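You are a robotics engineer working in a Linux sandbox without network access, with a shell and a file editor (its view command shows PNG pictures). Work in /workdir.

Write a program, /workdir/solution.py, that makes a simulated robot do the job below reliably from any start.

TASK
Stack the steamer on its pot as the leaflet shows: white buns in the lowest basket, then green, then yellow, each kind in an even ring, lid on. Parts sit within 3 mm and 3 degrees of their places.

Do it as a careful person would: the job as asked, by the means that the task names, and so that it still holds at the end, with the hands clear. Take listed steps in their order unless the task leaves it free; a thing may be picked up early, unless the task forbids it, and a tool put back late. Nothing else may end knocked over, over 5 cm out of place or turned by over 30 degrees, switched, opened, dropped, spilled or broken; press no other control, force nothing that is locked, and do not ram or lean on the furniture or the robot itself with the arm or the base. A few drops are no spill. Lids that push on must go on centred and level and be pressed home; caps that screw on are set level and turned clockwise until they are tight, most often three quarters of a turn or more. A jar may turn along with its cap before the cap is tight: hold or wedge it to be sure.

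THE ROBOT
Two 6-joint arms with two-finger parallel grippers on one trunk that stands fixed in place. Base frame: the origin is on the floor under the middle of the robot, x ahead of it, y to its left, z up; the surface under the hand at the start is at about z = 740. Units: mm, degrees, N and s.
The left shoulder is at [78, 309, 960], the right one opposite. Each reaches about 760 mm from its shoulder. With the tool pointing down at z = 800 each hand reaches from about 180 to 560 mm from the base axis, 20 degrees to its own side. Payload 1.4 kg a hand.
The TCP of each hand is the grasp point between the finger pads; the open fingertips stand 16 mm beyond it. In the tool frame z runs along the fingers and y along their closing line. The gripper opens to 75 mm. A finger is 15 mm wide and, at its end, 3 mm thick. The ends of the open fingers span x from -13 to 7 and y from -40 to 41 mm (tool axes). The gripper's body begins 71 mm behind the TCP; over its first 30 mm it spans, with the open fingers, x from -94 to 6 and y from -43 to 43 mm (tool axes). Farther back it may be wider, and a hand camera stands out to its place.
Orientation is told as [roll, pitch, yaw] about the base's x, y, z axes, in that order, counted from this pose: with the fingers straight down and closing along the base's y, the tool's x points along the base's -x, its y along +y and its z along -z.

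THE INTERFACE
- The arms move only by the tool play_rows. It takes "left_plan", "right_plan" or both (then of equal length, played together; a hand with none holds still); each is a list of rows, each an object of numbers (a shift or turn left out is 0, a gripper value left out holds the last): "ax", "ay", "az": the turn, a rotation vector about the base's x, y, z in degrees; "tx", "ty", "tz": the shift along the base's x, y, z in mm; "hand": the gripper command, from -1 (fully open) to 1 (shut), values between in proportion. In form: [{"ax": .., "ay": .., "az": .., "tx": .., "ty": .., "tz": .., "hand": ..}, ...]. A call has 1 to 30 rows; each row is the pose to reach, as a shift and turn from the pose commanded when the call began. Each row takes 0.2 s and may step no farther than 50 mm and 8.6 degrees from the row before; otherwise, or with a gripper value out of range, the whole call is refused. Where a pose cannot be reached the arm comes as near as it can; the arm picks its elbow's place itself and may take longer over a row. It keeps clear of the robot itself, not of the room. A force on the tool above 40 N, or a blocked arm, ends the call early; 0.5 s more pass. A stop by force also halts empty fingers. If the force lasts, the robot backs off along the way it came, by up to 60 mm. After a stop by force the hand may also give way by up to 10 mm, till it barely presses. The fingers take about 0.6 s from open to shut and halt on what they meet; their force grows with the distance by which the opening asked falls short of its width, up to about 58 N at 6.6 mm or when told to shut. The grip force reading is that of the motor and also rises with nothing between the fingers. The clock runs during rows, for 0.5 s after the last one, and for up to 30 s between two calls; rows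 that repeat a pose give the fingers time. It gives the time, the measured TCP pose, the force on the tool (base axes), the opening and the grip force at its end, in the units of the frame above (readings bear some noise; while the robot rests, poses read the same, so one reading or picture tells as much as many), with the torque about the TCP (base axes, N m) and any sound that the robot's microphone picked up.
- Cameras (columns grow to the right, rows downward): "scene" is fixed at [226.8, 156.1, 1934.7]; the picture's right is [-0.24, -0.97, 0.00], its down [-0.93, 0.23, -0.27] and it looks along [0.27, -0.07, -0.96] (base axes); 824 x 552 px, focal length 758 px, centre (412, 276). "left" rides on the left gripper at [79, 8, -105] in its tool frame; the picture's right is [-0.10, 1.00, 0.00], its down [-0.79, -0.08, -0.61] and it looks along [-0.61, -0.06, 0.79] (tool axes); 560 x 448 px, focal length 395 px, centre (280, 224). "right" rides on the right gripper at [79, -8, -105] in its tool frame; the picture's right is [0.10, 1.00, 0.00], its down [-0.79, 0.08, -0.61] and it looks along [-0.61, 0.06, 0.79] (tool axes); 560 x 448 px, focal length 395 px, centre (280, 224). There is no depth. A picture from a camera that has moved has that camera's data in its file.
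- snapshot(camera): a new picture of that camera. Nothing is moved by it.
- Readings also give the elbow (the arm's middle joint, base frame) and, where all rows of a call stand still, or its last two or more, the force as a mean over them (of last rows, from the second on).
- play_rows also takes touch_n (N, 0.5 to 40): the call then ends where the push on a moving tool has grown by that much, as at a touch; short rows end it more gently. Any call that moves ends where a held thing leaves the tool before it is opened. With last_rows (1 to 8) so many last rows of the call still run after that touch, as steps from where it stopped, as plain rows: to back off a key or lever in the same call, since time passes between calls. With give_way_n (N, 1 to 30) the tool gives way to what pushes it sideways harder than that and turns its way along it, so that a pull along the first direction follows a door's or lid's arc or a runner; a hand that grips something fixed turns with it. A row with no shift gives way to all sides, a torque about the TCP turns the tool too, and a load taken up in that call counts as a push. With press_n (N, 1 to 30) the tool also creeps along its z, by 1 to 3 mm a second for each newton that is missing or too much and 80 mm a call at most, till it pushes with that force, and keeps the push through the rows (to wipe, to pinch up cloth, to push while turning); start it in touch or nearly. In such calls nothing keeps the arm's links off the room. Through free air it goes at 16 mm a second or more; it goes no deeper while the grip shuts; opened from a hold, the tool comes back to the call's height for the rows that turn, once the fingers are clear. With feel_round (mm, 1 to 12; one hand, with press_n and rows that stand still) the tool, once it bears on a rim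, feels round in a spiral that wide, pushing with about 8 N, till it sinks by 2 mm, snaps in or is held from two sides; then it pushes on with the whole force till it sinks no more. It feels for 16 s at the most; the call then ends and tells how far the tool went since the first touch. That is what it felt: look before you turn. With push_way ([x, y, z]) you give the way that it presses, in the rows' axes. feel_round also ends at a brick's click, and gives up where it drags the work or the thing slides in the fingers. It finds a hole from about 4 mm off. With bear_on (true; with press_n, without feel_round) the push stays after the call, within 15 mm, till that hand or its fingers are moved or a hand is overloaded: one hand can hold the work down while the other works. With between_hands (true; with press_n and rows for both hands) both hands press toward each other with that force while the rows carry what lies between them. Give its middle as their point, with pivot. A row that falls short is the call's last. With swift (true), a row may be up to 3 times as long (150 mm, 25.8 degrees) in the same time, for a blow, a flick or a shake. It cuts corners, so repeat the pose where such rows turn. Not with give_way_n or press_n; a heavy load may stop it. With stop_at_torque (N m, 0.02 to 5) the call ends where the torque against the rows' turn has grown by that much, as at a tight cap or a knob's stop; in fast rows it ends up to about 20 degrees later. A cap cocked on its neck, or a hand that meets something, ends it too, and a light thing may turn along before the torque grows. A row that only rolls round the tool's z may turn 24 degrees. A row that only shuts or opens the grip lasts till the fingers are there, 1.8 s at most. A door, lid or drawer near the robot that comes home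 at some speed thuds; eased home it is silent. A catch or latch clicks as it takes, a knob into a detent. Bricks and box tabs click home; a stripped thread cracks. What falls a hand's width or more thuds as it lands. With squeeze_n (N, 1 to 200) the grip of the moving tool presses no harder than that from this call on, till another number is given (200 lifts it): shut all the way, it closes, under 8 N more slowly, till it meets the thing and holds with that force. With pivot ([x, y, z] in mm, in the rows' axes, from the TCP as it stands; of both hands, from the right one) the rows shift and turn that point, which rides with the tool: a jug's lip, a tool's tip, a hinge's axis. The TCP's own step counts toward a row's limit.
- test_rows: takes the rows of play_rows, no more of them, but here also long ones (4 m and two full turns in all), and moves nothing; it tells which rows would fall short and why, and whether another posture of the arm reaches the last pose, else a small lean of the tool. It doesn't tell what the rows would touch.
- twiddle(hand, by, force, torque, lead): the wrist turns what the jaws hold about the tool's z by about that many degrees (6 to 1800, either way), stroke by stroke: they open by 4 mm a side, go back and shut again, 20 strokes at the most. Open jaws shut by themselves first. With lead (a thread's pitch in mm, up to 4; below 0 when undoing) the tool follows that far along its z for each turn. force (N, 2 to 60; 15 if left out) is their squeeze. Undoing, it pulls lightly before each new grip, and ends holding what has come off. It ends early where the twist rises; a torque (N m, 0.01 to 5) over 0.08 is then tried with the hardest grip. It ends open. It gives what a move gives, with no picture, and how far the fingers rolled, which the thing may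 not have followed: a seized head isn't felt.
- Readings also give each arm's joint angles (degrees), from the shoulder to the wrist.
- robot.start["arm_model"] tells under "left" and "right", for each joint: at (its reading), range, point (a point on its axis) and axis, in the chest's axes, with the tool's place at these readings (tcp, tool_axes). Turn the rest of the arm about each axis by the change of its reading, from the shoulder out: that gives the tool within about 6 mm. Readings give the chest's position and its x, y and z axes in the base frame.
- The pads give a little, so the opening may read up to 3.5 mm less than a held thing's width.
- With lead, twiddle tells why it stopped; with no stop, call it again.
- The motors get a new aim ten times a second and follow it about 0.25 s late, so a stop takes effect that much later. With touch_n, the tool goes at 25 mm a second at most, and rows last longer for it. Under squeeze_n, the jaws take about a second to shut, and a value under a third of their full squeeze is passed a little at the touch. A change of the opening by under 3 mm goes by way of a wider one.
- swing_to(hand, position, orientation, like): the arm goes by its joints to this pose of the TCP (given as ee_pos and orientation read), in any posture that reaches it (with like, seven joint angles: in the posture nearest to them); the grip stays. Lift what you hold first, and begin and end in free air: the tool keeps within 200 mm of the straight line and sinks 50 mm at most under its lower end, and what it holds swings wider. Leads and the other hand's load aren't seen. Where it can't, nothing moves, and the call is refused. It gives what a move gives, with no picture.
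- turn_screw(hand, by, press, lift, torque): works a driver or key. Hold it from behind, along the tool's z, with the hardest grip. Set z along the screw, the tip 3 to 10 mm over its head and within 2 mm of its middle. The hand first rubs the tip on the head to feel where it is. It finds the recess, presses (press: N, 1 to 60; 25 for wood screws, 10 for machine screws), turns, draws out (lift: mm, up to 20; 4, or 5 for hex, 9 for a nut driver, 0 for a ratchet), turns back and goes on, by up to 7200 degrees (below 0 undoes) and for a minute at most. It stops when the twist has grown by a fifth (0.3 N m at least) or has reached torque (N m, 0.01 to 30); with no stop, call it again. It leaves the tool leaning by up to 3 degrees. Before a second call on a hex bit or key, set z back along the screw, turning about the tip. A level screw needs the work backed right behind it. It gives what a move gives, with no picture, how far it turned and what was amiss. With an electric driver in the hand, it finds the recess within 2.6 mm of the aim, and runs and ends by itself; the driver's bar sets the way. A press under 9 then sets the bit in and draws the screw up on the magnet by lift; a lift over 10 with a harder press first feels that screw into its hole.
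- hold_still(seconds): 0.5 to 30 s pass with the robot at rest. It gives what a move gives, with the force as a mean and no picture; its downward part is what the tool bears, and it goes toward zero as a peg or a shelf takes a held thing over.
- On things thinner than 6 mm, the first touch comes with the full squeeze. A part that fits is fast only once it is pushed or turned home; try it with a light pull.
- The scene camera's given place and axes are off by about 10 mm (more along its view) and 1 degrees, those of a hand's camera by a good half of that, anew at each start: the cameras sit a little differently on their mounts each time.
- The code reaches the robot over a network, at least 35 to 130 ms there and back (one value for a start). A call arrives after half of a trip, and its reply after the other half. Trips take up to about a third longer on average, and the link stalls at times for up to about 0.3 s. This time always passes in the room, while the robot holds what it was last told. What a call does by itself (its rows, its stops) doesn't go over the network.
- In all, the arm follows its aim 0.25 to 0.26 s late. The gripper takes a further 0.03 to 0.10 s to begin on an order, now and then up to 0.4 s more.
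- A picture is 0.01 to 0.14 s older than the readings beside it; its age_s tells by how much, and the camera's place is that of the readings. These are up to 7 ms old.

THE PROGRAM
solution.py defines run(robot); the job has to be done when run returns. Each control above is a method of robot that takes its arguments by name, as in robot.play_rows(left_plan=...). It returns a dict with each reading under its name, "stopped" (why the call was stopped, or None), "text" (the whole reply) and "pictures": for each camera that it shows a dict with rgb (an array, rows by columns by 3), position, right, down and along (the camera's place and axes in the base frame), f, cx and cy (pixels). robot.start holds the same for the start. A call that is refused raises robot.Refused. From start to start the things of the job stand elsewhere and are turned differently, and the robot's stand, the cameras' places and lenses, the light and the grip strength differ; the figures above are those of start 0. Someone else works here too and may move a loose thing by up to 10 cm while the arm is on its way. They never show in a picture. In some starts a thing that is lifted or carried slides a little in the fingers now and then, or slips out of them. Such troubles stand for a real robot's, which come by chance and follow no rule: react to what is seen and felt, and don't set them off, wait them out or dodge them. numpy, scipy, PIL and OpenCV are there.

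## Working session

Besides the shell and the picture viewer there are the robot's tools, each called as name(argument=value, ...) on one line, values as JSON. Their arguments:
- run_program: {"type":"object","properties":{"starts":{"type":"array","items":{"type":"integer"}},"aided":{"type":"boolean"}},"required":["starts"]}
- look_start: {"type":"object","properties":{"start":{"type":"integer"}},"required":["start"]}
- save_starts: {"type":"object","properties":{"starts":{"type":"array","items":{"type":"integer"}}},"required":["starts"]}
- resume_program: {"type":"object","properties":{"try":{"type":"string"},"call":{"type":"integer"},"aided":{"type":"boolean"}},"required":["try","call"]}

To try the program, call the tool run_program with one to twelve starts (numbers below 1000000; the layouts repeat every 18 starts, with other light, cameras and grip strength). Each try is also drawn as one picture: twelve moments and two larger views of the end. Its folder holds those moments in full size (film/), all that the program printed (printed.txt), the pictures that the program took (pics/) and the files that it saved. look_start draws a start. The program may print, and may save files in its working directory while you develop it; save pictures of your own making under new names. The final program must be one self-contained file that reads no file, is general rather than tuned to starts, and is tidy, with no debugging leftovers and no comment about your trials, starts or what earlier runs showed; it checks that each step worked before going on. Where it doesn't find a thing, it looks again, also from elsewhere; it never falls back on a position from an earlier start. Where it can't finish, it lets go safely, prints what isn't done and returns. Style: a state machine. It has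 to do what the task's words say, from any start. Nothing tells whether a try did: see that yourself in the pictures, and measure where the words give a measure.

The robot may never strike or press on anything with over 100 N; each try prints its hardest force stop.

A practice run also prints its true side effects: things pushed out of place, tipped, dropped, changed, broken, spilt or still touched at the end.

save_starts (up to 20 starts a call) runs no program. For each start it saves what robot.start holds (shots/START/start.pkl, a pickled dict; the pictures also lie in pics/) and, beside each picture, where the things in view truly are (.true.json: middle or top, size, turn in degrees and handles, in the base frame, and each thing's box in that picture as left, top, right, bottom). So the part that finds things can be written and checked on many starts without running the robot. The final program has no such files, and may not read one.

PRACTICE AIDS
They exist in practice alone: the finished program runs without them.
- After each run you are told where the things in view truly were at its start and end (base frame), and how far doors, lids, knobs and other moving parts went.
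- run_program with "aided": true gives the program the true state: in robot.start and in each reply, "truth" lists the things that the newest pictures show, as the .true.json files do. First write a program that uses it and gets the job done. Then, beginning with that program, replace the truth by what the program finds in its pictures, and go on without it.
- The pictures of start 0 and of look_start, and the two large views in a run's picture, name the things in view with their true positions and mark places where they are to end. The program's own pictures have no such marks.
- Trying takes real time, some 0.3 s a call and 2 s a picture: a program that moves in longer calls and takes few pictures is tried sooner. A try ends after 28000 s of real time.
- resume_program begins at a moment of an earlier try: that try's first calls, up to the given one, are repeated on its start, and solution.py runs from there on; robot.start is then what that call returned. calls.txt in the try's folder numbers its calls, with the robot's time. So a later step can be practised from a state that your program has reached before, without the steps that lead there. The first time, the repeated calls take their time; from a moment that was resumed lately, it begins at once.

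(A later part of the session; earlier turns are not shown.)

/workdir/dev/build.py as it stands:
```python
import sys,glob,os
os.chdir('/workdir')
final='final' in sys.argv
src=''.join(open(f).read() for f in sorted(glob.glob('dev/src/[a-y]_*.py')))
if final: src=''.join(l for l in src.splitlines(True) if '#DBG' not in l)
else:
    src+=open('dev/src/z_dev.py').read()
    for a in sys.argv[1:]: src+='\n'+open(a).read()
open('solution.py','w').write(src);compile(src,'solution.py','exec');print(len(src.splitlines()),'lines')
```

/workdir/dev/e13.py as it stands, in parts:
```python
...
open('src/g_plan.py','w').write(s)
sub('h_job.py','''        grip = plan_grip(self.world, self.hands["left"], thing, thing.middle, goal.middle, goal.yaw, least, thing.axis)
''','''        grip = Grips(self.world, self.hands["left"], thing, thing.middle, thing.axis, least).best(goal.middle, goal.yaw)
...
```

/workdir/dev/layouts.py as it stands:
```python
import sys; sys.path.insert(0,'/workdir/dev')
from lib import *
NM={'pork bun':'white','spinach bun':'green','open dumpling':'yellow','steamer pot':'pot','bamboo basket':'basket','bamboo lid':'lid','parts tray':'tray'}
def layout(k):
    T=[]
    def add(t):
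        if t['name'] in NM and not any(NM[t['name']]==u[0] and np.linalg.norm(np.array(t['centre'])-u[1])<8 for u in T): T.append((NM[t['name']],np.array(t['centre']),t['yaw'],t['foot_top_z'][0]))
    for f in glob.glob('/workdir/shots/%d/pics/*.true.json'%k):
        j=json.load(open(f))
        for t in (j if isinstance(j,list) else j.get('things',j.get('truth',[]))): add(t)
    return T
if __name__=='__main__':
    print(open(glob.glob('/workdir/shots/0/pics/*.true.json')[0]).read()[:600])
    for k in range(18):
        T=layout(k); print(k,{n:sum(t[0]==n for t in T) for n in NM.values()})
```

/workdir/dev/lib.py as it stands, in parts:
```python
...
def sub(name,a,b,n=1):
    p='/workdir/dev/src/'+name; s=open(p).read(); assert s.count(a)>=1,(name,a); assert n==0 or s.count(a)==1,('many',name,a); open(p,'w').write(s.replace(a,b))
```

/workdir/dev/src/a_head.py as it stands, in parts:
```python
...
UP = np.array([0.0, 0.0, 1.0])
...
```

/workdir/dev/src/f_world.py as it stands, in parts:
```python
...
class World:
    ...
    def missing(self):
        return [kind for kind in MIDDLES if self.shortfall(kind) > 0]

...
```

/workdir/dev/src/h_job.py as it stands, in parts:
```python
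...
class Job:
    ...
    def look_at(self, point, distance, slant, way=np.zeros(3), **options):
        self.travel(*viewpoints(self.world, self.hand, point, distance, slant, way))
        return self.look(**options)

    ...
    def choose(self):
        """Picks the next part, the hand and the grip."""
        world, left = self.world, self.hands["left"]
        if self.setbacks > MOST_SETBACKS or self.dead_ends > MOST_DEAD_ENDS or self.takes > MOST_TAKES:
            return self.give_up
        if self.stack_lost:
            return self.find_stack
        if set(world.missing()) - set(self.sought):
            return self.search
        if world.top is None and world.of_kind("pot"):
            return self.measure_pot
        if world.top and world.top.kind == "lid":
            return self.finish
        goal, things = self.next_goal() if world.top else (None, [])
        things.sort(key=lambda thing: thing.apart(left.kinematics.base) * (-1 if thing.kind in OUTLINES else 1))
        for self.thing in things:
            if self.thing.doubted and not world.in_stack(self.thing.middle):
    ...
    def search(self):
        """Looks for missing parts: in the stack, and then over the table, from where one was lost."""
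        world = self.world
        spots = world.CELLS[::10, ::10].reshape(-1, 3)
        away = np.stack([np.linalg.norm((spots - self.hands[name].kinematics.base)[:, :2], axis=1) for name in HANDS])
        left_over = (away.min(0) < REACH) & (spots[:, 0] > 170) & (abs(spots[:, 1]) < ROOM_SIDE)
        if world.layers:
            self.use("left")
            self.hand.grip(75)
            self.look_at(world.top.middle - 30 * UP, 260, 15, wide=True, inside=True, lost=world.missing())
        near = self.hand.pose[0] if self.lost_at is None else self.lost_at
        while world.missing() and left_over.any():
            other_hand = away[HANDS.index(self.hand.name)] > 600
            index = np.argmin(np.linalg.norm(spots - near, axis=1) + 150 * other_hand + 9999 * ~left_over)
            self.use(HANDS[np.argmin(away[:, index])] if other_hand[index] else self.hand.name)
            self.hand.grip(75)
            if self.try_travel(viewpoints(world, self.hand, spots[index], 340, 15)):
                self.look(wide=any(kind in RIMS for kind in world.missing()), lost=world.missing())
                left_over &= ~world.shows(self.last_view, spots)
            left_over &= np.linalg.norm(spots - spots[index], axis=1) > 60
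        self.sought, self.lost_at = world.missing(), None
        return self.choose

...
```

```bash
cd /workdir; cat dev/src/f_world.py
```

```text
# ---------------------------------------------------------------- the things on the table

class Thing:
    """A part whose middle (for the round parts, that of the top edge) and heading the belief tracks.

    A bun is doubted while it may be a false find or may lie tipped.
    """

    def __init__(self, belief, kind, middle):
        self.belief, self.kind, self.axis = belief, kind, UP
        self.failed_grips, self.plain_headings, self.sightings, self.doubted = [], 0, 0, False
        self.indices = belief.add(np.r_[middle, 0], [100, 100, 30, 500])

    @property
    def middle(self):
        return self.belief.mean[self.indices[:3]]

    @middle.setter
    def middle(self, point):
        self.belief.mean[self.indices[:3]] = point

    @property
    def yaw(self):
        return self.belief.mean[self.indices[3]]

    @property
    def tipped(self):
        return self.kind in OUTLINES and self.axis[2] < 1

    def apart(self, point):
        return np.linalg.norm((self.middle - point)[..., :2], axis=-1)

    def suppose(self, middle, yaw):
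        """Takes in where a hand has just left it."""
        self.belief.correct(self.indices, lambda values: values - np.r_[middle, yaw], np.diag([4, 4, 3, 6.0]) ** 2)

    def stands_at(self, z, spread):
        """Takes in the height of the surface under it; returns whether that agrees with the pictures."""
        middle = z + height_of_middle(self.kind, self.axis)
        return self.belief.correct(self.indices[2:3], lambda values: values - middle, np.eye(1) * spread ** 2, 12) < 12


class Sighting:
    """A fit in its camera's own frame, so that it stays true while the belief changes."""

    def __init__(self, hand, view, kind, fit, yaw=None):
        self.hand, self.angles, self.kind = hand, hand.angles, kind
        self.place, self.axis = (fit.origin - view.position) @ view.axes, fit.axis @ view.axes
        self.heading = None if yaw is None else heading(yaw) @ view.axes
        self.plain = self.place[2] < 330 and unit(view.position - fit.origin)[2] > 0.65
        self.telling = kind in OUTLINES or fit.seen > (0.45 if self.plain else 0.7)
        size = 3 if kind in OUTLINES else 6
        frame = np.kron(np.eye(size // 3), view.axes)
        known = fit.information[:size, :size] + np.diag([1e-3, 1e-3, 1e-3, 1, 1, 1][:size])
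        self.noise = frame.T @ np.linalg.inv(known) @ frame + np.diag(([0.04] * 3 + [3e-6] * 3)[:size])
        self.noise[:3, :3] += np.outer(self.place, self.place) * (0.008 if kind in OUTLINES else 0.002) ** 2

    @property
    def middle(self):
        position, axes = self.hand.camera(self.angles)
        return position + axes @ self.place

    @property
    def upward(self):
        return self.hand.camera(self.angles)[1] @ self.axis

    def correct(self, thing, gate=25.0):
        """Corrects the belief by this sighting of a thing, unless the two disagree."""
        level = len(self.noise) == 6 and thing.axis[2] == 1
        size = 6 if level else 3

        def misfit(values):
            position, axes = self.hand.camera(self.angles, values[:, :-4])
            shift = np.einsum("ni,nij->nj", values[:, -4:-1] - position, axes) - self.place
            return np.c_[shift, np.cross(self.axis, axes[:, 2])] if level else shift

        def misturn(values):
            way = self.hand.camera(self.angles, values[:, :-4])[1] @ self.heading
            turned = np.degrees(np.arctan2(way[:, 1], way[:, 0])) - values[:, -1]
            return (wrap(turned[0], 180) + wrap(turned - turned[0], 180))[:, None]

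        indices = np.r_[self.hand.model.indices, thing.indices]
        surprise = thing.belief.correct(indices, misfit, self.noise[:size, :size], gate)
        if surprise > gate:
            dbg('   surprise', thing.kind, np.round(thing.middle, 1), np.round(self.middle - thing.middle, 1), round(surprise), np.round(self.upward, 3))  #DBG
            return False
        thing.sightings += 1
        if self.heading is not None:
            noise = np.eye(1) * (0.3 if self.plain else 4.0) ** 2
            thing.plain_headings += self.plain
            if thing.belief.correct(indices, misturn, noise, 20) > 20:
                dbg('   turned', thing.kind, thing.yaw, misturn(thing.belief.mean[indices][None]))  #DBG
                thing.belief.loosen(thing.indices[3:], 20.0)
                thing.belief.correct(indices, misturn, noise)
        return True


def outside(beyond, above):
    """Distance from a solid, given how far beside it and how far above it a point is."""
    return np.hypot(np.maximum(beyond, 0), np.maximum(above, 0)) + np.minimum(np.maximum(beyond, above), 0)


class World:
    """What is known of the table: trays, loose things, and the top part of the stack."""

    CELL = 4.0
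    CELLS = np.stack(np.broadcast_arrays(np.arange(100, 900, CELL)[None], np.arange(-720, 860, CELL)[:, None],
                                         TABLE_Z + TRAY_HEIGHT / 2), -1)

    def __init__(self):
        self.belief = Belief()
        self.things, self.trays = [], []
        self.top, self.layers = None, 0
        # The pot's (x, y, heading) in the frame of the stack's top part.
        self.pot_in_top = np.zeros(3)
        self.table, self.blocked = np.zeros(self.CELLS.shape[:2]), []

    def of_kind(self, kind):
        return [thing for thing in self.things if thing.kind == kind and thing is not self.top]

    def add(self, kind, middle):
        self.things.append(Thing(self.belief, kind, middle))
        return self.things[-1]

    def forget(self, *things):
        self.things = [thing for thing in self.things if thing not in things]

    def in_stack(self, point):
        return self.top is not None and self.top.apart(point) < BASKET_RIM[0]

    def on_top(self):
        """The things that lie in or on the top part of the stack."""
        return [thing for thing in self.things if thing is not self.top and self.in_stack(thing.middle)]

    def uncovered(self):
        """All things but the top of the stack while a basket or the lid lies on it."""
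        covered = any(thing.kind in RIMS for thing in self.on_top())
        return [thing for thing in self.things if not (covered and thing is self.top)]

    def shortfall(self, kind):
        """How many parts of a kind that are not covered yet have no known place."""
        counts = {bun: count for bun, count, _ in LAYERS[max(self.layers - 1, 0):]}
        counts.update(pot=self.top is None, basket=len(LAYERS) - self.layers, lid=self.layers <= len(LAYERS))
        return max(counts.get(kind, 0), 0) - len(self.of_kind(kind))

    def missing(self):
        return [kind for kind in MIDDLES if self.shortfall(kind) > 0]

    def pile_on(self, thing, pot):
        """Makes a part the top of the stack, given the pot's (x, y, heading) from it, and forgets what it covers."""
        self.forget(self.top, *(other for other in self.on_top() if other is not thing))
        self.top, self.layers, self.pot_in_top = thing, self.layers + 1, pot @ about(2, thing.yaw)

    # -- surfaces

    def map_surfaces(self, views):
        """Finds the trays and the bare table in several views."""
        tray, table, weight = np.zeros((3,) + self.table.shape)
        for view in views:
            light, red, yellow = np.moveaxis(view.sample(view.colours, view.project(self.CELLS)), -1, 0)
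            sure = view.sees(self.CELLS) * (np.linalg.norm(self.CELLS - view.position, axis=-1) / 400) ** -4
            tray += sure * ((red < -0.09) & (abs(yellow) < 0.2))
            table += sure * ((abs(red) < 0.07) & (abs(yellow) < 0.12) & (light > -0.7))
            weight += sure
        self.table = table / (weight + 0.02)
        votes = ((tray - table) / (weight + 0.02)).astype(np.float32)
        side, pivot = int(TRAY_SIDE / self.CELL), (votes.shape[1] / 2, votes.shape[0] / 2)
        self.trays = []
        while len(self.trays) < 2:
            options = []
            for yaw in np.arange(-45, 45, 1.0):
                back = cv2.getRotationMatrix2D(pivot, -yaw, 1.0)
                back[:, 2] -= back[:, :2] @ [100, 0]
                turned = cv2.warpAffine(votes, back, (votes.shape[1] + 200, votes.shape[0]),
                                        flags=cv2.INTER_LINEAR | cv2.WARP_INVERSE_MAP)
                _, best, _, at = cv2.minMaxLoc(cv2.blur(turned, (side, side)))
                options.append((best, yaw, back @ np.r_[at, 1]))
            best, yaw, at = max(options, key=lambda option: option[0])
            if best < 0.08:
                break
            self.trays.append((self.CELLS[0, 0] + np.r_[at * self.CELL, 0], about(2, yaw)))
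            votes[self.beyond_tray(self.CELLS, self.trays[-1]) < 15] = -1

    @staticmethod
    def beyond_tray(points, tray):
        return abs((points - tray[0]) @ tray[1][:, :2]).max(-1) - TRAY_SIDE / 2

    def surface(self, point):
        """The height of what a thing stands on at a place, and how sure that is."""
        if self.in_stack(point):
            return self.top.middle[2] - BASKET_DEPTH, 0.6
        beyond = min((self.beyond_tray(point, tray) for tray in self.trays), default=0.0)
        if abs(beyond) < 8:
            return TABLE_Z + TRAY_FLOOR / 2, 2.5
        return TABLE_Z + TRAY_FLOOR * (beyond < 0), 0.5

    def bare(self, point, radius):
        """Whether a part of some radius can stand at a place on the table or on a tray."""
        beyond = min((self.beyond_tray(point, tray) for tray in self.trays), default=np.inf)
        table = self.table[np.linalg.norm((self.CELLS - point)[..., :2], axis=-1) < radius + 23].mean()
        return (all(np.hypot(*(point - other)[:2]) > radius + 40 for other in self.blocked)
                and ((beyond < -radius - 25 and table < 0.25) or (beyond > radius + 20 and table > 0.8)))

    def by_leaflet(self, points):
        """How deep points lie in the room where the leaflet may stand, which leans back behind the pot."""
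        pots = [self.top] if self.top else self.of_kind("pot")
        x, y, z = np.moveaxis(points - np.r_[pots[0].middle[:2] if pots else (500, 130), TABLE_Z], -1, 0)
        return np.maximum(x - 150 - 0.3 * z, 0) * (abs(y) < 360) * (z < 330)

    def solids(self, without, berth):
        """Upright rings and discs as (centre, inner radius, outer radius, top, rounding).

        Baskets are hollow where no berth is asked for, which is kept from the stack.
        """
        for thing in self.things:
            middle = thing.middle
            if thing is without:
                continue
            if thing.kind == "yellow" or thing.tipped:
                yield middle, -99, 11, middle[2] + 11, 5
            elif thing.kind in OUTLINES:
                yield middle, -99, 0, middle[2] - 2.5, 16.8
            elif thing.kind == "basket":
                inner = BASKET_RIM[0] if berth is None else -99
                yield middle, inner, BASKET_RIM[1], middle[2], berth if berth and thing is self.top else 0
            elif thing.kind == "lid":
                yield middle, -99, BASKET_RIM[1], middle[2] + 4, 0
                yield middle, -99, 24, middle[2] + LID_HEIGHT - LID_EDGE, 0
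            if thing.kind == "pot" or thing is self.top:
                yield middle, *POT_RIM, TABLE_Z + POT_HEIGHT, (berth or 0) / 2
                for handle in middle + 92 * heading(thing.yaw + np.array([-12, 12, 168, 192])):
                    yield handle, -99, 18, TABLE_Z + POT_HEIGHT - POT_HANDLE_DROP, 5 + (berth or 0) / 2

    def clearance(self, points, radii, arms, without=None, rise=0.0, berth=0.0):
        """The least distance of each set of balls, which may yet rise, from the things.

        Flat surfaces count as twice as far.
        """
        trunk = outside(points[..., 0] - TRUNK_FRONT, abs(points[..., 1]) - TRUNK_SIDE) - radii
        plate = outside(outside(points[..., 0] - PLATE_FRONT, abs(points[..., 1]) - PLATE_SIDE),
                        np.maximum(points[..., 2] - PLATE_TOP, PLATE_BOTTOM - rise - points[..., 2])) - radii - 12
        gaps = np.minimum(np.minimum(trunk, plate), 2 * (points[..., 2] - TABLE_Z - radii))
        low, high = (bound(points.reshape(-1, 3), axis=0) for bound in (np.min, np.max))
        for tray in self.trays:
            beyond = self.beyond_tray(points, tray)
            floor = 2 * (outside(beyond, points[..., 2] - TABLE_Z - TRAY_FLOOR) - radii)
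            rim = outside(abs(beyond + 4) - 5, points[..., 2] - TABLE_Z - TRAY_HEIGHT) - radii
            gaps = np.minimum(gaps, np.minimum(floor, rim))
        for centre, inner, outer, top, rounding in [*arms, *self.solids(without, berth)]:
            if np.all(abs(np.clip(centre, low, high) - centre)[:2] < outer + 60) and low[2] < top + 80:
                radius = np.hypot(points[..., 0] - centre[0], points[..., 1] - centre[1])
                beyond = np.maximum(inner - radius, radius - outer)
                gaps = np.minimum(gaps, outside(beyond, points[..., 2] - top) - rounding - radii)
        return gaps.min(-1)

    # -- seeing

    def hidden(self, eyes, points):
        """Whether the robot's plate or the stack stands between eyes and points beside it."""
        line = points + np.multiply.outer(np.linspace(0, 1, 30), eyes - points)
        x, y, z = np.moveaxis(line, -1, 0)
        blocked = (x < PLATE_FRONT + 8) & (abs(y) < PLATE_SIDE) & (z > PLATE_BOTTOM - 8) & (z < PLATE_TOP + 8)
        if self.top:
            blocked |= ((self.top.apart(line) < POT_RIM[1] + 10) & (z < self.top.middle[2])
                        & (self.top.apart(points) > POT_RIM[1] + 10))
        return blocked.any(0)

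    def shows(self, view, points):
        """Whether a view would show buns at these points well."""
        whole = view.sees(points[:, None] + rim_points(25, 0, 6)).all(1)
        return whole & (np.linalg.norm(points - view.position, axis=1) < 450) & ~self.hidden(view.position, points)

    def see(self, hand, view, wide=False, lost=()):
        """Updates the belief from a view; returns the things that it shows. Buns of lost kinds may lie tipped."""
        sightings = []
        for thing in self.uncovered():
            if thing.kind in RIMS and view.sees(thing.middle + rim_points(BASKET_RIM[1], 0)).mean() > 0.3:
                sightings += self._sight_known(hand, view, thing)
        if wide:
            sightings += self._sight_others(hand, view, sightings)
        seen = self._take_in(sightings, view)
        hand.aim(view)

        def in_the_open(point):
            return (130 < point[0] < 800 and np.linalg.norm(point - view.position) < 650
                    and all(thing.apart(point) > 70 for thing in self.things if thing.kind in RIMS))

        seen += self._take_in([Sighting(hand, view, kind, fit) for kind in OUTLINES for fit in find_buns(
            view, kind, TABLE_Z + TRAY_FLOOR / 2, in_the_open, self.of_kind(kind), kind in lost)], view)
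        hand.aim(view)
        return seen

    def see_inside(self, hand, view, kind, lost):
        """Updates the buns of a kind in the top basket; returns those that the view shows."""
        view = view.within(self.top.middle + rim_points(BASKET_RIM[0] + 1, 0, 48))
        fits = find_buns(view, kind, self.top.middle[2] - BASKET_DEPTH, self.in_stack, self.of_kind(kind),
                         self.shortfall(kind) > 0 or kind in lost, inside=True)
        return self._take_in([Sighting(hand, view, kind, fit) for fit in fits], view)

    def expected_pot(self, thing):
        """The pot's (x, y) from a part on the stack and the pot's heading, going by the parts between them."""
        middle = self.top.middle + about(2, self.top.yaw) @ np.r_[self.pot_in_top[:2], 0]
        return np.r_[(middle - thing.middle)[:2], self.top.yaw + self.pot_in_top[2]]

    def see_pot(self, view, thing):
        """The pot's (x, y) from a part on the stack and the pot's heading, as a view shows them, or None."""
        fit = fit_rim_edges(view, BASKET_RIM, Fit(thing.middle, UP), (4, 3, 2, 2), 20, 0.01)
        height = self.layers * (BASKET_HEIGHT - FOOT) + MIDDLES[thing.kind] - FOOT
        return pot_under(view, fit.origin, height, self.expected_pot(thing)) if fit.support > 0.7 else None

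    @staticmethod
    def _rim(view, kind, middle, axis, least_seen):
        for reach in (14.0, 28.0):
            fit = fit_rim(view, RIMS[kind], middle, axis, reach)
            if fit.seen < least_seen or fit.support > 0.72 or np.linalg.norm(middle - view.position) > 280:
                break
        if fit.seen < least_seen or fit.support < 0.72:
            return None
        rings = np.vstack([circle(view, fit, radius)[0] for radius in (np.mean(RIMS[kind]), RIMS[kind][0] - 4)])
        yellow = np.percentile(view.sample(view.colours, view.project(rings))[view.sees(rings), 2], 70)
        return fit if (yellow < 0.11) == (kind == "pot") else None

    def _sight_known(self, hand, view, thing):
        fit = self._rim(view, thing.kind, thing.middle, thing.axis, 0.28)
        if fit is None or abs(fit.origin[2] - thing.middle[2]) > 20:
            return []
        return [Sighting(hand, view, thing.kind, fit, YAW_FINDERS[thing.kind](view, fit))]

    def _sight_others(self, hand, view, known):
        """Searches the whole view for the stack's top, for a part on it, and for baskets and the lid on the table."""
        levels, found = [("pot", TABLE_Z + POT_HEIGHT)], []
        if self.top:
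            following = "basket" if self.layers < len(LAYERS) else "lid"
            levels = [(self.top.kind, self.top.middle[2]), (following, self.top.middle[2] + MIDDLES[following] - FOOT)]
        for kind, z in levels + [(kind, TABLE_Z + TRAY_FLOOR / 2 + MIDDLES[kind]) for kind in ("basket", "lid")]:
            spots = islice(rim_spots(view, RIMS[kind], z, view.on_plane(np.array([280, 150.0]), z), 280), 40)
            for spot in islice((spot for spot in spots if all(
                    np.linalg.norm((spot - other.middle)[:2]) > 100 for other in known + found)), 5):
                fit = self._rim(view, kind, spot, UP, 0.5)
                if fit and abs(fit.origin[2] - z) < 35 and (kind == "lid") == (weave_yaw(view, fit) is not None):
                    found.append(Sighting(hand, view, kind, fit, YAW_FINDERS[kind](view, fit)))
        return found

    def _common_shift(self, sightings):
        """The shift that brings the most sightings onto known things, a short one being favoured."""
        shifts = np.reshape([thing.middle - middle for kind, middle in [(one.kind, one.middle) for one in sightings]
                             for thing in self.things if thing.kind == kind], (-1, 3))
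        options = np.vstack([np.zeros(3), shifts])
        votes = np.exp(-np.square(options[:, None] - shifts).sum(-1) / 15 ** 2).sum(1)
        return options[np.argmax(votes - np.linalg.norm(options, axis=1) / 25)]

    def _take_in(self, sightings, view):
        """Matches sightings with known things, the nearest first; the others are moved or new things."""
        seen, doubtful = [], []

        def nearest(sighting, shift=0.0):
            middle = sighting.middle + shift
            return min(((np.linalg.norm((thing.middle - middle) * [1, 1, 2]), thing) for thing in self.uncovered()
                        if thing.kind == sighting.kind and thing not in seen),
                       key=lambda pair: pair[0], default=(np.inf, None))

        while sightings:
            shift = 0.0 if seen else self._common_shift(sightings)
            sighting = min(sightings, key=lambda one: nearest(one, shift)[0])
            sightings.remove(sighting)
            distance, thing = nearest(sighting, shift)
            if distance < 60 and sighting.correct(thing):
                seen.append(thing)
            elif sighting.telling or distance > 60:
                doubtful.append(sighting)
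        for sighting in doubtful:
            distance, thing = nearest(sighting)
            if distance < 110 and self._may_have_moved(thing, sighting, distance, view):
                dbg('   moved', thing.kind, thing.middle.round(1), sighting.middle.round(1))  #DBG
                self._move(thing, sighting, distance)
                seen.append(thing)
            else:
                thing = self.add(sighting.kind, sighting.middle)
                thing.doubted = thing.kind in OUTLINES
                if self._place(thing, sighting) and all(
                        other is thing or np.linalg.norm(other.middle - thing.middle) > 20
                        for other in self.of_kind(thing.kind)):
                    seen.append(thing)
                else:
                    self.forget(thing)
        return seen

    def _may_have_moved(self, thing, sighting, distance, view):
        if thing.kind in RIMS:
            return thing is not self.top or abs(sighting.middle[2] - thing.middle[2]) < 25
        return distance < 24 or (self.shortfall(thing.kind) <= 0 and view.sees(thing.middle[None]).all()
                                 and self.in_stack(thing.middle) == self.in_stack(sighting.middle))

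    def _move(self, thing, sighting, distance):
        """Sets anew a thing that shows that far from its place; a slight miss of the stack may be the arm's."""
        riders, before, yaw = self.on_top() if thing is self.top else [], thing.middle, thing.yaw
        if thing is self.top:
            self.belief.loosen(thing.indices, [1.5, 1.5, 0, 0.5] if distance < 6 else [30, 30, 0, distance])
            sighting.hand.model.doubt()
        else:
            self.belief.loosen(thing.indices, [30, 30, 5, distance])
        thing.doubted |= thing.kind in OUTLINES and distance > 12
        self._place(thing, sighting)
        for rider in riders:
            rider.middle = thing.middle + about(2, thing.yaw - yaw) @ (rider.middle - before)
            self.belief.loosen(rider.indices[:2], distance / 3)

    def _place(self, thing, sighting):
        """Sets a new or moved thing by a sighting; returns whether such a thing can be there."""
        least_tilt = {"basket": 1.5, "lid": 2.6}.get(thing.kind, 45.0)
        tilted = sighting.upward[2] < np.cos(np.radians(least_tilt)) and self.trays and thing.kind != "pot"
        thing.axis = sighting.upward if tilted and thing is not self.top else UP
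        if not sighting.correct(thing):
            return False
        if thing.kind == "pot":
            return thing.stands_at(TABLE_Z, 0.3)
        if thing.kind in RIMS and (thing.axis[2] < 1 or self.in_stack(thing.middle)):
            return True
        z, spread = self.surface(thing.middle)
        return thing.stands_at(z, spread + 1.5 * thing.doubted)
```

```bash
cd /workdir/dev; cat > e14.py <<'EOF'
from lib import sub
sub('h_job.py', "        if set(world.missing()) - set(self.sought):\n", "        if self.lost_at is not None or set(world.missing()) - set(self.sought):\n")
sub('h_job.py', "            self.look_at(world.top.middle - 30 * UP, 260, 15, wide=True, inside=True, lost=world.missing())\n",
"            lost = [self.goal.kind, *world.missing()]\n            self.look_at(world.top.middle - 30 * UP, 260, 15, wide=True, inside=True, lost=lost)\n")
EOF
cat lib.py | head -20; python3 e14.py; cd ..; python3 dev/build.py; cd dev; (python3 dry.py 4 2 e | tail -8) & (python3 dry.py 16 3 e | tail -8); wait
```

```text
import sys,glob,json,pickle,numpy as np,os
from PIL import Image
def load(upto='y'):
    src=''.join(open(f).read() for f in sorted(glob.glob('/workdir/dev/src/[a-%s]_*.py'%upto)))
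    src=''.join(l for l in src.splitlines(True) if '#DBG' not in l)
    g={}; exec(compile(src,'sol','exec'),g); return g
def pic(path):
    j=json.load(open(path[:-4]+'.json')); j['rgb']=np.array(Image.open(path).convert('RGB')); return j
def unpickle(p):
    out=[];f=open(p,'rb')
    while True:
        try: out.append(pickle.load(f))
        except EOFError: return out
def sub(name,a,b,n=1):
    p='/workdir/dev/src/'+name; s=open(p).read(); assert s.count(a)>=1,(name,a); assert n==0 or s.count(a)==1,('many',name,a); open(p,'w').write(s.replace(a,b))
2530 lines
     EVENT drop green [  ] True 1 278
     TROUBLE the part slipped out 3 279 576 617
     STATE search 3 280 577 618
     TIER 1 401:0.9
     EVENT move yellow [   ] 1 473
     EVENT move yellow [    ] 1 560
     EVENT drop yellow [    ] False 1 575
     EVENT drop yellow [  ] True 1 616
     EVENT move green [    ] 2 302 371
     EVENT drop green [   ] True 1 441
     EVENT move green [  ] 2 485 673
     TROUBLE the part was not where it had been seen 1 513
     EVENT drop green [  ] False 1 583
     TROUBLE the next part is not found or cannot be gripped 1 700
     EVENT move basket [  ] 1 731
     EVENT move yellow [    ] 2 836 839
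```

```bash
cd /workdir/dev; (python3 dry.py 4 2 e | head -3 | cut -c1-300) & (python3 dry.py 16 3 e | head -3 | cut -c1-300); wait; rm -rf src_025; cp -r src src_025
```

```text
layout 16 ['The steamer is stacked and filled.'] calls 762 t 1431 cpu 36 takes 37 setbacks 3 worst 1.3 411 pwwwwwbgggggbyyyybl
     EVENT move white [    ] 1 136
     STATE examine 12 140 244 252 257 299 466 479 561 584 625 685 709
layout 4 ['The steamer is stacked and filled.'] calls 943 t 1756 cpu 40 takes 40 setbacks 5 worst 2.2 367 pwwwwwbgggggbyyyybl
     STATE examine 18 55 61 90 130 246 297 303 308 409 462 527 548
     EVENT move yellow [  ] 1 85
```

run_program(starts=[196,214,160,182,200,188,184,187,126,181,183,185], aided=true)

```text
start 196: the program ran to its end; ended at 1368 s after 829 calls; force stops 0; side effects: none; picture: runs/025_start196/film.png
truly, at the start (base frame, mm): steamer pot middle [513.0, 90.0, 777.0], turned -90.0 degrees; bamboo basket middle [384.0, 291.0, 771.0], turned -89.0 degrees; pork bun middle [435.0, -129.0, 758.0], turned -42.0 degrees; pork bun middle [341.0, -361.0, 754.0], turned -142.0 degrees; pork bun middle [506.0, -100.0, 758.0], turned -113.0 degrees; pork bun middle [444.0, -281.0, 758.0], turned -91.0 degrees; pork bun middle [649.0, -90.0, 754.0], turned 169.0 degrees; bamboo basket middle [383.0, 457.0, 771.0], turned -64.0 degrees; spinach bun middle [328.0, 83.0, 754.0], turned -56.0 degrees; spinach bun middle [541.0, -452.0, 754.0], turned 148.0 degrees; spinach bun middle [387.0, -278.0, 758.0], turned 44.0 degrees; spinach bun middle [752.0, -192.0, 754.0], turned -45.0 degrees; spinach bun middle [561.0, -54.0, 758.0], turned -87.0 degrees; bamboo basket middle [550.0, 293.0, 771.0], turned -39.0 degrees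; open dumpling middle [651.0, -327.0, 755.0], turned -126.0 degrees; open dumpling middle [545.0, -212.0, 759.0], turned -65.0 degrees
truly, at the end (base frame, mm): steamer pot middle [513.0, 90.0, 777.0], turned -90.0 degrees; bamboo basket middle [512.0, 89.0, 835.0], turned -91.0 degrees; bamboo basket middle [513.0, 90.0, 882.0], turned -91.0 degrees; bamboo basket middle [512.0, 89.0, 929.0], turned -91.0 degrees; bamboo lid middle [512.0, 90.0, 975.0], turned -90.0 degrees; parts tray middle [466.0, 375.0, 746.0], turned -89.0 degrees; parts tray middle [473.0, -171.0, 746.0], turned -90.0 degrees
The steamer is stacked and filled.

start 214: the program ran to its end; ended at 1588 s after 924 calls; force stops 0; side effects: none; picture: runs/025_start214/film.png
truly, at the start (base frame, mm): steamer pot middle [513.0, 90.0, 777.0], turned -90.0 degrees; bamboo basket middle [384.0, 291.0, 771.0], turned -89.0 degrees; pork bun middle [435.0, -129.0, 758.0], turned -42.0 degrees; pork bun middle [340.0, -361.0, 754.0], turned -142.0 degrees; pork bun middle [506.0, -100.0, 758.0], turned -113.0 degrees; pork bun middle [444.0, -281.0, 758.0], turned -91.0 degrees; pork bun middle [649.0, -90.0, 754.0], turned 169.0 degrees; bamboo basket middle [383.0, 457.0, 771.0], turned -64.0 degrees; spinach bun middle [328.0, 83.0, 754.0], turned -56.0 degrees; spinach bun middle [540.0, -452.0, 754.0], turned 148.0 degrees; spinach bun middle [387.0, -278.0, 758.0], turned 44.0 degrees; spinach bun middle [751.0, -192.0, 754.0], turned -45.0 degrees; spinach bun middle [561.0, -54.0, 758.0], turned -87.0 degrees; bamboo basket middle [550.0, 292.0, 771.0], turned -39.0 degrees; open dumpling middle [651.0, -327.0, 755.0], turned -126.0 degrees; open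 dumpling middle [545.0, -212.0, 759.0], turned -65.0 degrees
truly, at the end (base frame, mm): steamer pot middle [513.0, 90.0, 777.0], turned -90.0 degrees; bamboo basket middle [513.0, 89.0, 835.0], turned -91.0 degrees; bamboo basket middle [513.0, 88.0, 882.0], turned -91.0 degrees; bamboo basket middle [512.0, 87.0, 929.0], turned -92.0 degrees; bamboo lid middle [512.0, 88.0, 975.0], turned -90.0 degrees; parts tray middle [467.0, 375.0, 746.0], turned -89.0 degrees; parts tray middle [473.0, -171.0, 746.0], turned -90.0 degrees
The steamer is stacked and filled.

start 160: the program ran to its end; ended at 1526 s after 931 calls; force stops 0; side effects: none; picture: runs/025_start160/film.png
truly, at the start (base frame, mm): steamer pot middle [513.0, 90.0, 777.0], turned -90.0 degrees; bamboo basket middle [384.0, 291.0, 771.0], turned -89.0 degrees; pork bun middle [435.0, -129.0, 758.0], turned -42.0 degrees; pork bun middle [340.0, -361.0, 754.0], turned -142.0 degrees; pork bun middle [506.0, -100.0, 758.0], turned -113.0 degrees; pork bun middle [444.0, -281.0, 758.0], turned -91.0 degrees; pork bun middle [649.0, -90.0, 754.0], turned 169.0 degrees; bamboo basket middle [383.0, 457.0, 771.0], turned -64.0 degrees; spinach bun middle [328.0, 83.0, 754.0], turned -56.0 degrees; spinach bun middle [540.0, -452.0, 754.0], turned 148.0 degrees; spinach bun middle [387.0, -278.0, 758.0], turned 44.0 degrees; spinach bun middle [751.0, -192.0, 754.0], turned -45.0 degrees; spinach bun middle [561.0, -54.0, 758.0], turned -87.0 degrees; bamboo basket middle [550.0, 292.0, 771.0], turned -39.0 degrees; open dumpling middle [651.0, -327.0, 755.0], turned -126.0 degrees; open dumpling middle [545.0, -212.0, 759.0], turned -65.0 degrees
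truly, at the end (base frame, mm): steamer pot middle [513.0, 90.0, 777.0], turned -90.0 degrees; bamboo basket middle [514.0, 90.0, 835.0], turned -90.0 degrees; bamboo basket middle [513.0, 90.0, 882.0], turned -91.0 degrees; bamboo basket middle [513.0, 89.0, 929.0], turned -89.0 degrees; bamboo lid middle [513.0, 88.0, 975.0], turned -90.0 degrees; parts tray middle [467.0, 375.0, 746.0], turned -89.0 degrees; parts tray middle [473.0, -171.0, 746.0], turned -90.0 degrees
The steamer is stacked and filled.

start 182: the program ran to its end; ended at 990 s after 646 calls; force stops 0; side effects: none; picture: runs/025_start182/film.png
truly, at the start (base frame, mm): steamer pot middle [474.0, 233.0, 777.0], turned -92.0 degrees; bamboo basket middle [343.0, 432.0, 771.0], turned -89.0 degrees; pork bun middle [254.0, -27.0, 754.0], turned -74.0 degrees; pork bun middle [440.0, -287.0, 754.0], turned 50.0 degrees; pork bun middle [411.0, 86.0, 758.0], turned -141.0 degrees; pork bun middle [711.0, 18.0, 754.0], turned 73.0 degrees; pork bun middle [597.0, 40.0, 754.0], turned 47.0 degrees; bamboo basket middle [341.0, 598.0, 771.0], turned -64.0 degrees; spinach bun middle [403.0, 21.0, 758.0], turned 150.0 degrees; spinach bun middle [513.0, -42.0, 758.0], turned -50.0 degrees; spinach bun middle [314.0, 173.0, 754.0], turned 104.0 degrees; spinach bun middle [470.0, 69.0, 758.0], turned 173.0 degrees; spinach bun middle [308.0, 87.0, 758.0], turned 27.0 degrees; bamboo basket middle [509.0, 434.0, 771.0], turned -39.0 degrees; open dumpling middle [376.0, -37.0, 759.0], turned -129.0 degrees; open dumpling middle [322.0, 30.0, 759.0], turned -88.0 degrees
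truly, at the end (base frame, mm): steamer pot middle [474.0, 233.0, 777.0], turned -92.0 degrees; bamboo basket middle [474.0, 233.0, 835.0], turned -93.0 degrees; bamboo basket middle [473.0, 232.0, 882.0], turned -94.0 degrees; bamboo basket middle [473.0, 233.0, 929.0], turned -92.0 degrees; bamboo lid middle [473.0, 234.0, 975.0], turned -93.0 degrees; parts tray middle [425.0, 516.0, 746.0], turned -89.0 degrees
The steamer is stacked and filled.

start 200: the program ran to its end; ended at 950 s after 613 calls; force stops 0; side effects: none; picture: runs/025_start200/film.png
truly, at the start (base frame, mm): steamer pot middle [474.0, 234.0, 777.0], turned -92.0 degrees; bamboo basket middle [343.0, 432.0, 771.0], turned -89.0 degrees; pork bun middle [254.0, -27.0, 754.0], turned -74.0 degrees; pork bun middle [440.0, -287.0, 754.0], turned 50.0 degrees; pork bun middle [411.0, 86.0, 758.0], turned -141.0 degrees; pork bun middle [711.0, 18.0, 754.0], turned 73.0 degrees; pork bun middle [597.0, 40.0, 754.0], turned 47.0 degrees; bamboo basket middle [341.0, 598.0, 771.0], turned -64.0 degrees; spinach bun middle [403.0, 21.0, 758.0], turned 150.0 degrees; spinach bun middle [513.0, -42.0, 758.0], turned -50.0 degrees; spinach bun middle [314.0, 173.0, 754.0], turned 104.0 degrees; spinach bun middle [470.0, 69.0, 758.0], turned 173.0 degrees; spinach bun middle [308.0, 87.0, 758.0], turned 27.0 degrees; bamboo basket middle [509.0, 434.0, 771.0], turned -39.0 degrees; open dumpling middle [376.0, -37.0, 759.0], turned -129.0 degrees; open dumpling middle [322.0, 30.0, 759.0], turned -88.0 degrees
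truly, at the end (base frame, mm): steamer pot middle [474.0, 234.0, 777.0], turned -92.0 degrees; bamboo basket middle [473.0, 234.0, 835.0], turned -92.0 degrees; bamboo basket middle [474.0, 233.0, 882.0], turned -93.0 degrees; bamboo basket middle [474.0, 233.0, 929.0], turned -93.0 degrees; bamboo lid middle [473.0, 232.0, 975.0], turned -93.0 degrees; parts tray middle [425.0, 516.0, 746.0], turned -89.0 degrees
The steamer is stacked and filled.

start 188: the program ran to its end; ended at 1324 s after 849 calls; force stops 0; side effects: none; picture: runs/025_start188/film.png
truly, at the start (base frame, mm): steamer pot middle [398.0, 232.0, 777.0], turned -89.0 degrees; bamboo basket middle [294.0, 448.0, 771.0], turned -88.0 degrees; pork bun middle [316.0, -188.0, 754.0], turned 127.0 degrees; pork bun middle [473.0, -90.0, 758.0], turned 121.0 degrees; pork bun middle [321.0, 1.0, 758.0], turned -170.0 degrees; pork bun middle [376.0, -151.0, 758.0], turned 149.0 degrees; bamboo basket middle [288.0, 614.0, 771.0], turned -63.0 degrees; spinach bun middle [205.0, 96.0, 754.0], turned -145.0 degrees; spinach bun middle [208.0, 166.0, 754.0], turned 109.0 degrees; spinach bun middle [552.0, 46.0, 754.0], turned 156.0 degrees; spinach bun middle [345.0, -52.0, 758.0], turned 18.0 degrees; spinach bun middle [329.0, 108.0, 758.0], turned 134.0 degrees; bamboo basket middle [460.0, 454.0, 771.0], turned -38.0 degrees; open dumpling middle [246.0, -147.0, 759.0], turned -166.0 degrees; open dumpling middle [230.0, 222.0, 755.0], turned 164.0 degrees; open dumpling middle [556.0, -24.0, 755.0], turned -40.0 degrees
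truly, at the end (base frame, mm): steamer pot middle [398.0, 232.0, 777.0], turned -89.0 degrees; bamboo basket middle [398.0, 231.0, 835.0], turned -89.0 degrees; bamboo basket middle [398.0, 230.0, 882.0], turned -88.0 degrees; bamboo basket middle [398.0, 230.0, 929.0], turned -89.0 degrees; bamboo lid middle [398.0, 230.0, 975.0], turned -89.0 degrees; parts tray middle [374.0, 534.0, 746.0], turned -88.0 degrees
The steamer is stacked and filled.

start 184: the program ran to its end; ended at 1383 s after 852 calls; force stops 0; side effects: none; picture: runs/025_start184/film.png
truly, at the start (base frame, mm): steamer pot middle [430.0, 29.0, 777.0], turned -90.0 degrees; bamboo basket middle [285.0, 257.0, 771.0], turned -94.0 degrees; pork bun middle [552.0, -141.0, 754.0], turned 143.0 degrees; pork bun middle [375.0, -267.0, 758.0], turned -178.0 degrees; pork bun middle [353.0, -178.0, 758.0], turned 94.0 degrees; pork bun middle [481.0, -350.0, 758.0], turned 172.0 degrees; pork bun middle [292.0, -145.0, 758.0], turned 91.0 degrees; bamboo basket middle [298.0, 422.0, 771.0], turned -69.0 degrees; spinach bun middle [681.0, -190.0, 754.0], turned 163.0 degrees; spinach bun middle [282.0, -240.0, 758.0], turned 102.0 degrees; spinach bun middle [420.0, -207.0, 758.0], turned -30.0 degrees; spinach bun middle [422.0, -514.0, 754.0], turned 80.0 degrees; spinach bun middle [499.0, -277.0, 758.0], turned 73.0 degrees; bamboo basket middle [450.0, 244.0, 771.0], turned -44.0 degrees; open dumpling middle [207.0, -3.0, 755.0], turned 1.0 degrees; open dumpling middle [251.0, -350.0, 759.0], turned 103.0 degrees
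truly, at the end (base frame, mm): steamer pot middle [430.0, 29.0, 777.0], turned -90.0 degrees; bamboo basket middle [430.0, 28.0, 835.0], turned -91.0 degrees; bamboo basket middle [430.0, 29.0, 882.0], turned -90.0 degrees; bamboo basket middle [430.0, 29.0, 929.0], turned -90.0 degrees; bamboo lid middle [429.0, 29.0, 975.0], turned 90.0 degrees; parts tray middle [374.0, 333.0, 746.0], turned -94.0 degrees; parts tray middle [373.0, -221.0, 746.0], turned -90.0 degrees
The steamer is stacked and filled.

start 187: the program ran to its end; ended at 1272 s after 774 calls; force stops 0; side effects: none; picture: runs/025_start187/film.png
truly, at the start (base frame, mm): steamer pot middle [553.0, 183.0, 777.0], turned -88.0 degrees; bamboo basket middle [457.0, 385.0, 771.0], turned -90.0 degrees; pork bun middle [390.0, 191.0, 754.0], turned -165.0 degrees; pork bun middle [581.0, -263.0, 754.0], turned -159.0 degrees; pork bun middle [569.0, -155.0, 758.0], turned -161.0 degrees; pork bun middle [488.0, -118.0, 758.0], turned -89.0 degrees; pork bun middle [640.0, 36.0, 758.0], turned -81.0 degrees; bamboo basket middle [457.0, 551.0, 771.0], turned -65.0 degrees; spinach bun middle [410.0, -98.0, 758.0], turned 133.0 degrees; spinach bun middle [376.0, -251.0, 754.0], turned -143.0 degrees; spinach bun middle [455.0, -283.0, 754.0], turned 147.0 degrees; spinach bun middle [701.0, -150.0, 754.0], turned 177.0 degrees; spinach bun middle [638.0, -149.0, 758.0], turned -147.0 degrees; bamboo basket middle [623.0, 385.0, 771.0], turned -40.0 degrees; open dumpling middle [653.0, -24.0, 759.0], turned -121.0 degrees; open dumpling middle [344.0, -57.0, 755.0], turned 164.0 degrees
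truly, at the end (base frame, mm): steamer pot middle [553.0, 183.0, 777.0], turned -88.0 degrees; bamboo basket middle [553.0, 183.0, 835.0], turned -88.0 degrees; bamboo basket middle [554.0, 183.0, 882.0], turned -88.0 degrees; bamboo basket middle [554.0, 182.0, 929.0], turned -87.0 degrees; bamboo lid middle [553.0, 183.0, 975.0], turned -88.0 degrees; parts tray middle [540.0, 468.0, 746.0], turned -90.0 degrees
The steamer is stacked and filled.

start 126: the program ran to its end; ended at 1287 s after 814 calls; force stops 0; side effects: none; picture: runs/025_start126/film.png
truly, at the start (base frame, mm): steamer pot middle [513.0, 140.0, 777.0], turned -90.0 degrees; bamboo basket middle [406.0, 350.0, 771.0], turned -91.0 degrees; pork bun middle [643.0, -217.0, 754.0], turned -123.0 degrees; pork bun middle [343.0, 110.0, 754.0], turned 163.0 degrees; pork bun middle [439.0, -22.0, 758.0], turned 69.0 degrees; pork bun middle [407.0, -235.0, 758.0], turned -134.0 degrees; pork bun middle [362.0, -3.0, 758.0], turned -137.0 degrees; bamboo basket middle [408.0, 516.0, 771.0], turned -66.0 degrees; spinach bun middle [352.0, -319.0, 754.0], turned -174.0 degrees; spinach bun middle [596.0, -298.0, 754.0], turned -58.0 degrees; spinach bun middle [523.0, -358.0, 754.0], turned -78.0 degrees; spinach bun middle [405.0, -158.0, 758.0], turned -32.0 degrees; spinach bun middle [563.0, -130.0, 758.0], turned 91.0 degrees; bamboo basket middle [572.0, 347.0, 771.0], turned -41.0 degrees; open dumpling middle [652.0, -33.0, 755.0], turned 96.0 degrees; open dumpling middle [346.0, 184.0, 755.0], turned -29.0 degrees
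truly, at the end (base frame, mm): steamer pot middle [513.0, 140.0, 777.0], turned -90.0 degrees; bamboo basket middle [513.0, 139.0, 835.0], turned -91.0 degrees; bamboo basket middle [513.0, 140.0, 882.0], turned -91.0 degrees; bamboo basket middle [513.0, 140.0, 929.0], turned -90.0 degrees; bamboo lid middle [513.0, 140.0, 975.0], turned -90.0 degrees; parts tray middle [490.0, 431.0, 746.0], turned -91.0 degrees
The steamer is stacked and filled.

start 181: the program ran to its end; ended at 1168 s after 726 calls; force stops 0; side effects: none; picture: runs/025_start181/film.png
truly, at the start (base frame, mm): steamer pot middle [384.0, 192.0, 777.0], turned 90.0 degrees; bamboo basket middle [307.0, 395.0, 771.0], turned -91.0 degrees; pork bun middle [337.0, 29.0, 758.0], turned -152.0 degrees; pork bun middle [213.0, -268.0, 754.0], turned -31.0 degrees; pork bun middle [558.0, -129.0, 754.0], turned 106.0 degrees; pork bun middle [400.0, -97.0, 758.0], turned -100.0 degrees; bamboo basket middle [308.0, 561.0, 771.0], turned -66.0 degrees; spinach bun middle [276.0, 49.0, 758.0], turned -128.0 degrees; spinach bun middle [222.0, 143.0, 754.0], turned 134.0 degrees; spinach bun middle [322.0, -67.0, 758.0], turned -85.0 degrees; spinach bun middle [257.0, -12.0, 758.0], turned 121.0 degrees; spinach bun middle [254.0, -99.0, 758.0], turned 178.0 degrees; bamboo basket middle [473.0, 393.0, 771.0], turned -41.0 degrees; open dumpling middle [331.0, -261.0, 755.0], turned -27.0 degrees; open dumpling middle [437.0, -179.0, 759.0], turned 44.0 degrees; open dumpling middle [213.0, 204.0, 755.0], turned 123.0 degrees
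truly, at the end (base frame, mm): steamer pot middle [384.0, 192.0, 777.0], turned 90.0 degrees; bamboo basket middle [384.0, 192.0, 835.0], turned -90.0 degrees; bamboo basket middle [383.0, 192.0, 882.0], turned -90.0 degrees; bamboo basket middle [382.0, 192.0, 929.0], turned -89.0 degrees; bamboo lid middle [383.0, 192.0, 975.0], turned -89.0 degrees; parts tray middle [390.0, 477.0, 746.0], turned -91.0 degrees
The steamer is stacked and filled.

start 183: the program ran to its end; ended at 1332 s after 811 calls; force stops 0; side effects: none; picture: runs/025_start183/film.png
truly, at the start (base frame, mm): steamer pot middle [463.0, 90.0, 777.0], turned -90.0 degrees; bamboo basket middle [346.0, 301.0, 771.0], turned -87.0 degrees; pork bun middle [398.0, -53.0, 758.0], turned 103.0 degrees; pork bun middle [591.0, -166.0, 754.0], turned -160.0 degrees; pork bun middle [430.0, -301.0, 758.0], turned 70.0 degrees; pork bun middle [256.0, -98.0, 754.0], turned 32.0 degrees; pork bun middle [311.0, 151.0, 754.0], turned -96.0 degrees; bamboo basket middle [337.0, 467.0, 771.0], turned -62.0 degrees; spinach bun middle [328.0, -234.0, 758.0], turned 6.0 degrees; spinach bun middle [602.0, -251.0, 754.0], turned -104.0 degrees; spinach bun middle [290.0, 40.0, 754.0], turned -89.0 degrees; spinach bun middle [546.0, -268.0, 758.0], turned 162.0 degrees; spinach bun middle [488.0, -219.0, 758.0], turned -165.0 degrees; bamboo basket middle [512.0, 310.0, 771.0], turned -37.0 degrees; open dumpling middle [413.0, -203.0, 759.0], turned -3.0 degrees; open dumpling middle [526.0, -51.0, 759.0], turned -30.0 degrees
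truly, at the end (base frame, mm): steamer pot middle [463.0, 90.0, 777.0], turned -90.0 degrees; bamboo basket middle [463.0, 90.0, 835.0], turned -90.0 degrees; bamboo basket middle [462.0, 90.0, 882.0], turned -90.0 degrees; bamboo basket middle [462.0, 89.0, 929.0], turned -90.0 degrees; bamboo lid middle [462.0, 89.0, 975.0], turned -91.0 degrees; parts tray middle [425.0, 388.0, 746.0], turned -87.0 degrees; parts tray middle [423.0, -171.0, 746.0], turned -90.0 degrees
The steamer is stacked and filled.

start 185: the program ran to its end; ended at 1345 s after 821 calls; force stops 0; side effects: none; picture: runs/025_start185/film.png
truly, at the start (base frame, mm): steamer pot middle [483.0, 32.0, 777.0], turned -91.0 degrees; bamboo basket middle [406.0, 223.0, 771.0], turned -85.0 degrees; pork bun middle [328.0, -53.0, 754.0], turned -73.0 degrees; pork bun middle [583.0, -248.0, 758.0], turned 61.0 degrees; pork bun middle [332.0, -407.0, 754.0], turned 124.0 degrees; pork bun middle [594.0, -165.0, 758.0], turned -30.0 degrees; pork bun middle [440.0, -332.0, 758.0], turned 32.0 degrees; bamboo basket middle [392.0, 388.0, 771.0], turned -60.0 degrees; spinach bun middle [498.0, -390.0, 754.0], turned 98.0 degrees; spinach bun middle [297.0, -295.0, 754.0], turned 178.0 degrees; spinach bun middle [325.0, 20.0, 754.0], turned -90.0 degrees; spinach bun middle [603.0, -334.0, 758.0], turned 108.0 degrees; spinach bun middle [360.0, -311.0, 758.0], turned 174.0 degrees; bamboo basket middle [571.0, 237.0, 771.0], turned -35.0 degrees; open dumpling middle [412.0, -410.0, 755.0], turned -64.0 degrees; open dumpling middle [383.0, -259.0, 759.0], turned 146.0 degrees
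truly, at the end (base frame, mm): steamer pot middle [483.0, 32.0, 777.0], turned -91.0 degrees; bamboo basket middle [483.0, 32.0, 882.0], turned -92.0 degrees; bamboo basket middle [482.0, 32.0, 835.0], turned -92.0 degrees; bamboo basket middle [483.0, 31.0, 929.0], turned -90.0 degrees; bamboo lid middle [482.0, 31.0, 975.0], turned -91.0 degrees; parts tray middle [481.0, 312.0, 746.0], turned -85.0 degrees; parts tray middle [473.0, -221.0, 746.0], turned -90.0 degrees
The steamer is stacked and filled.
```

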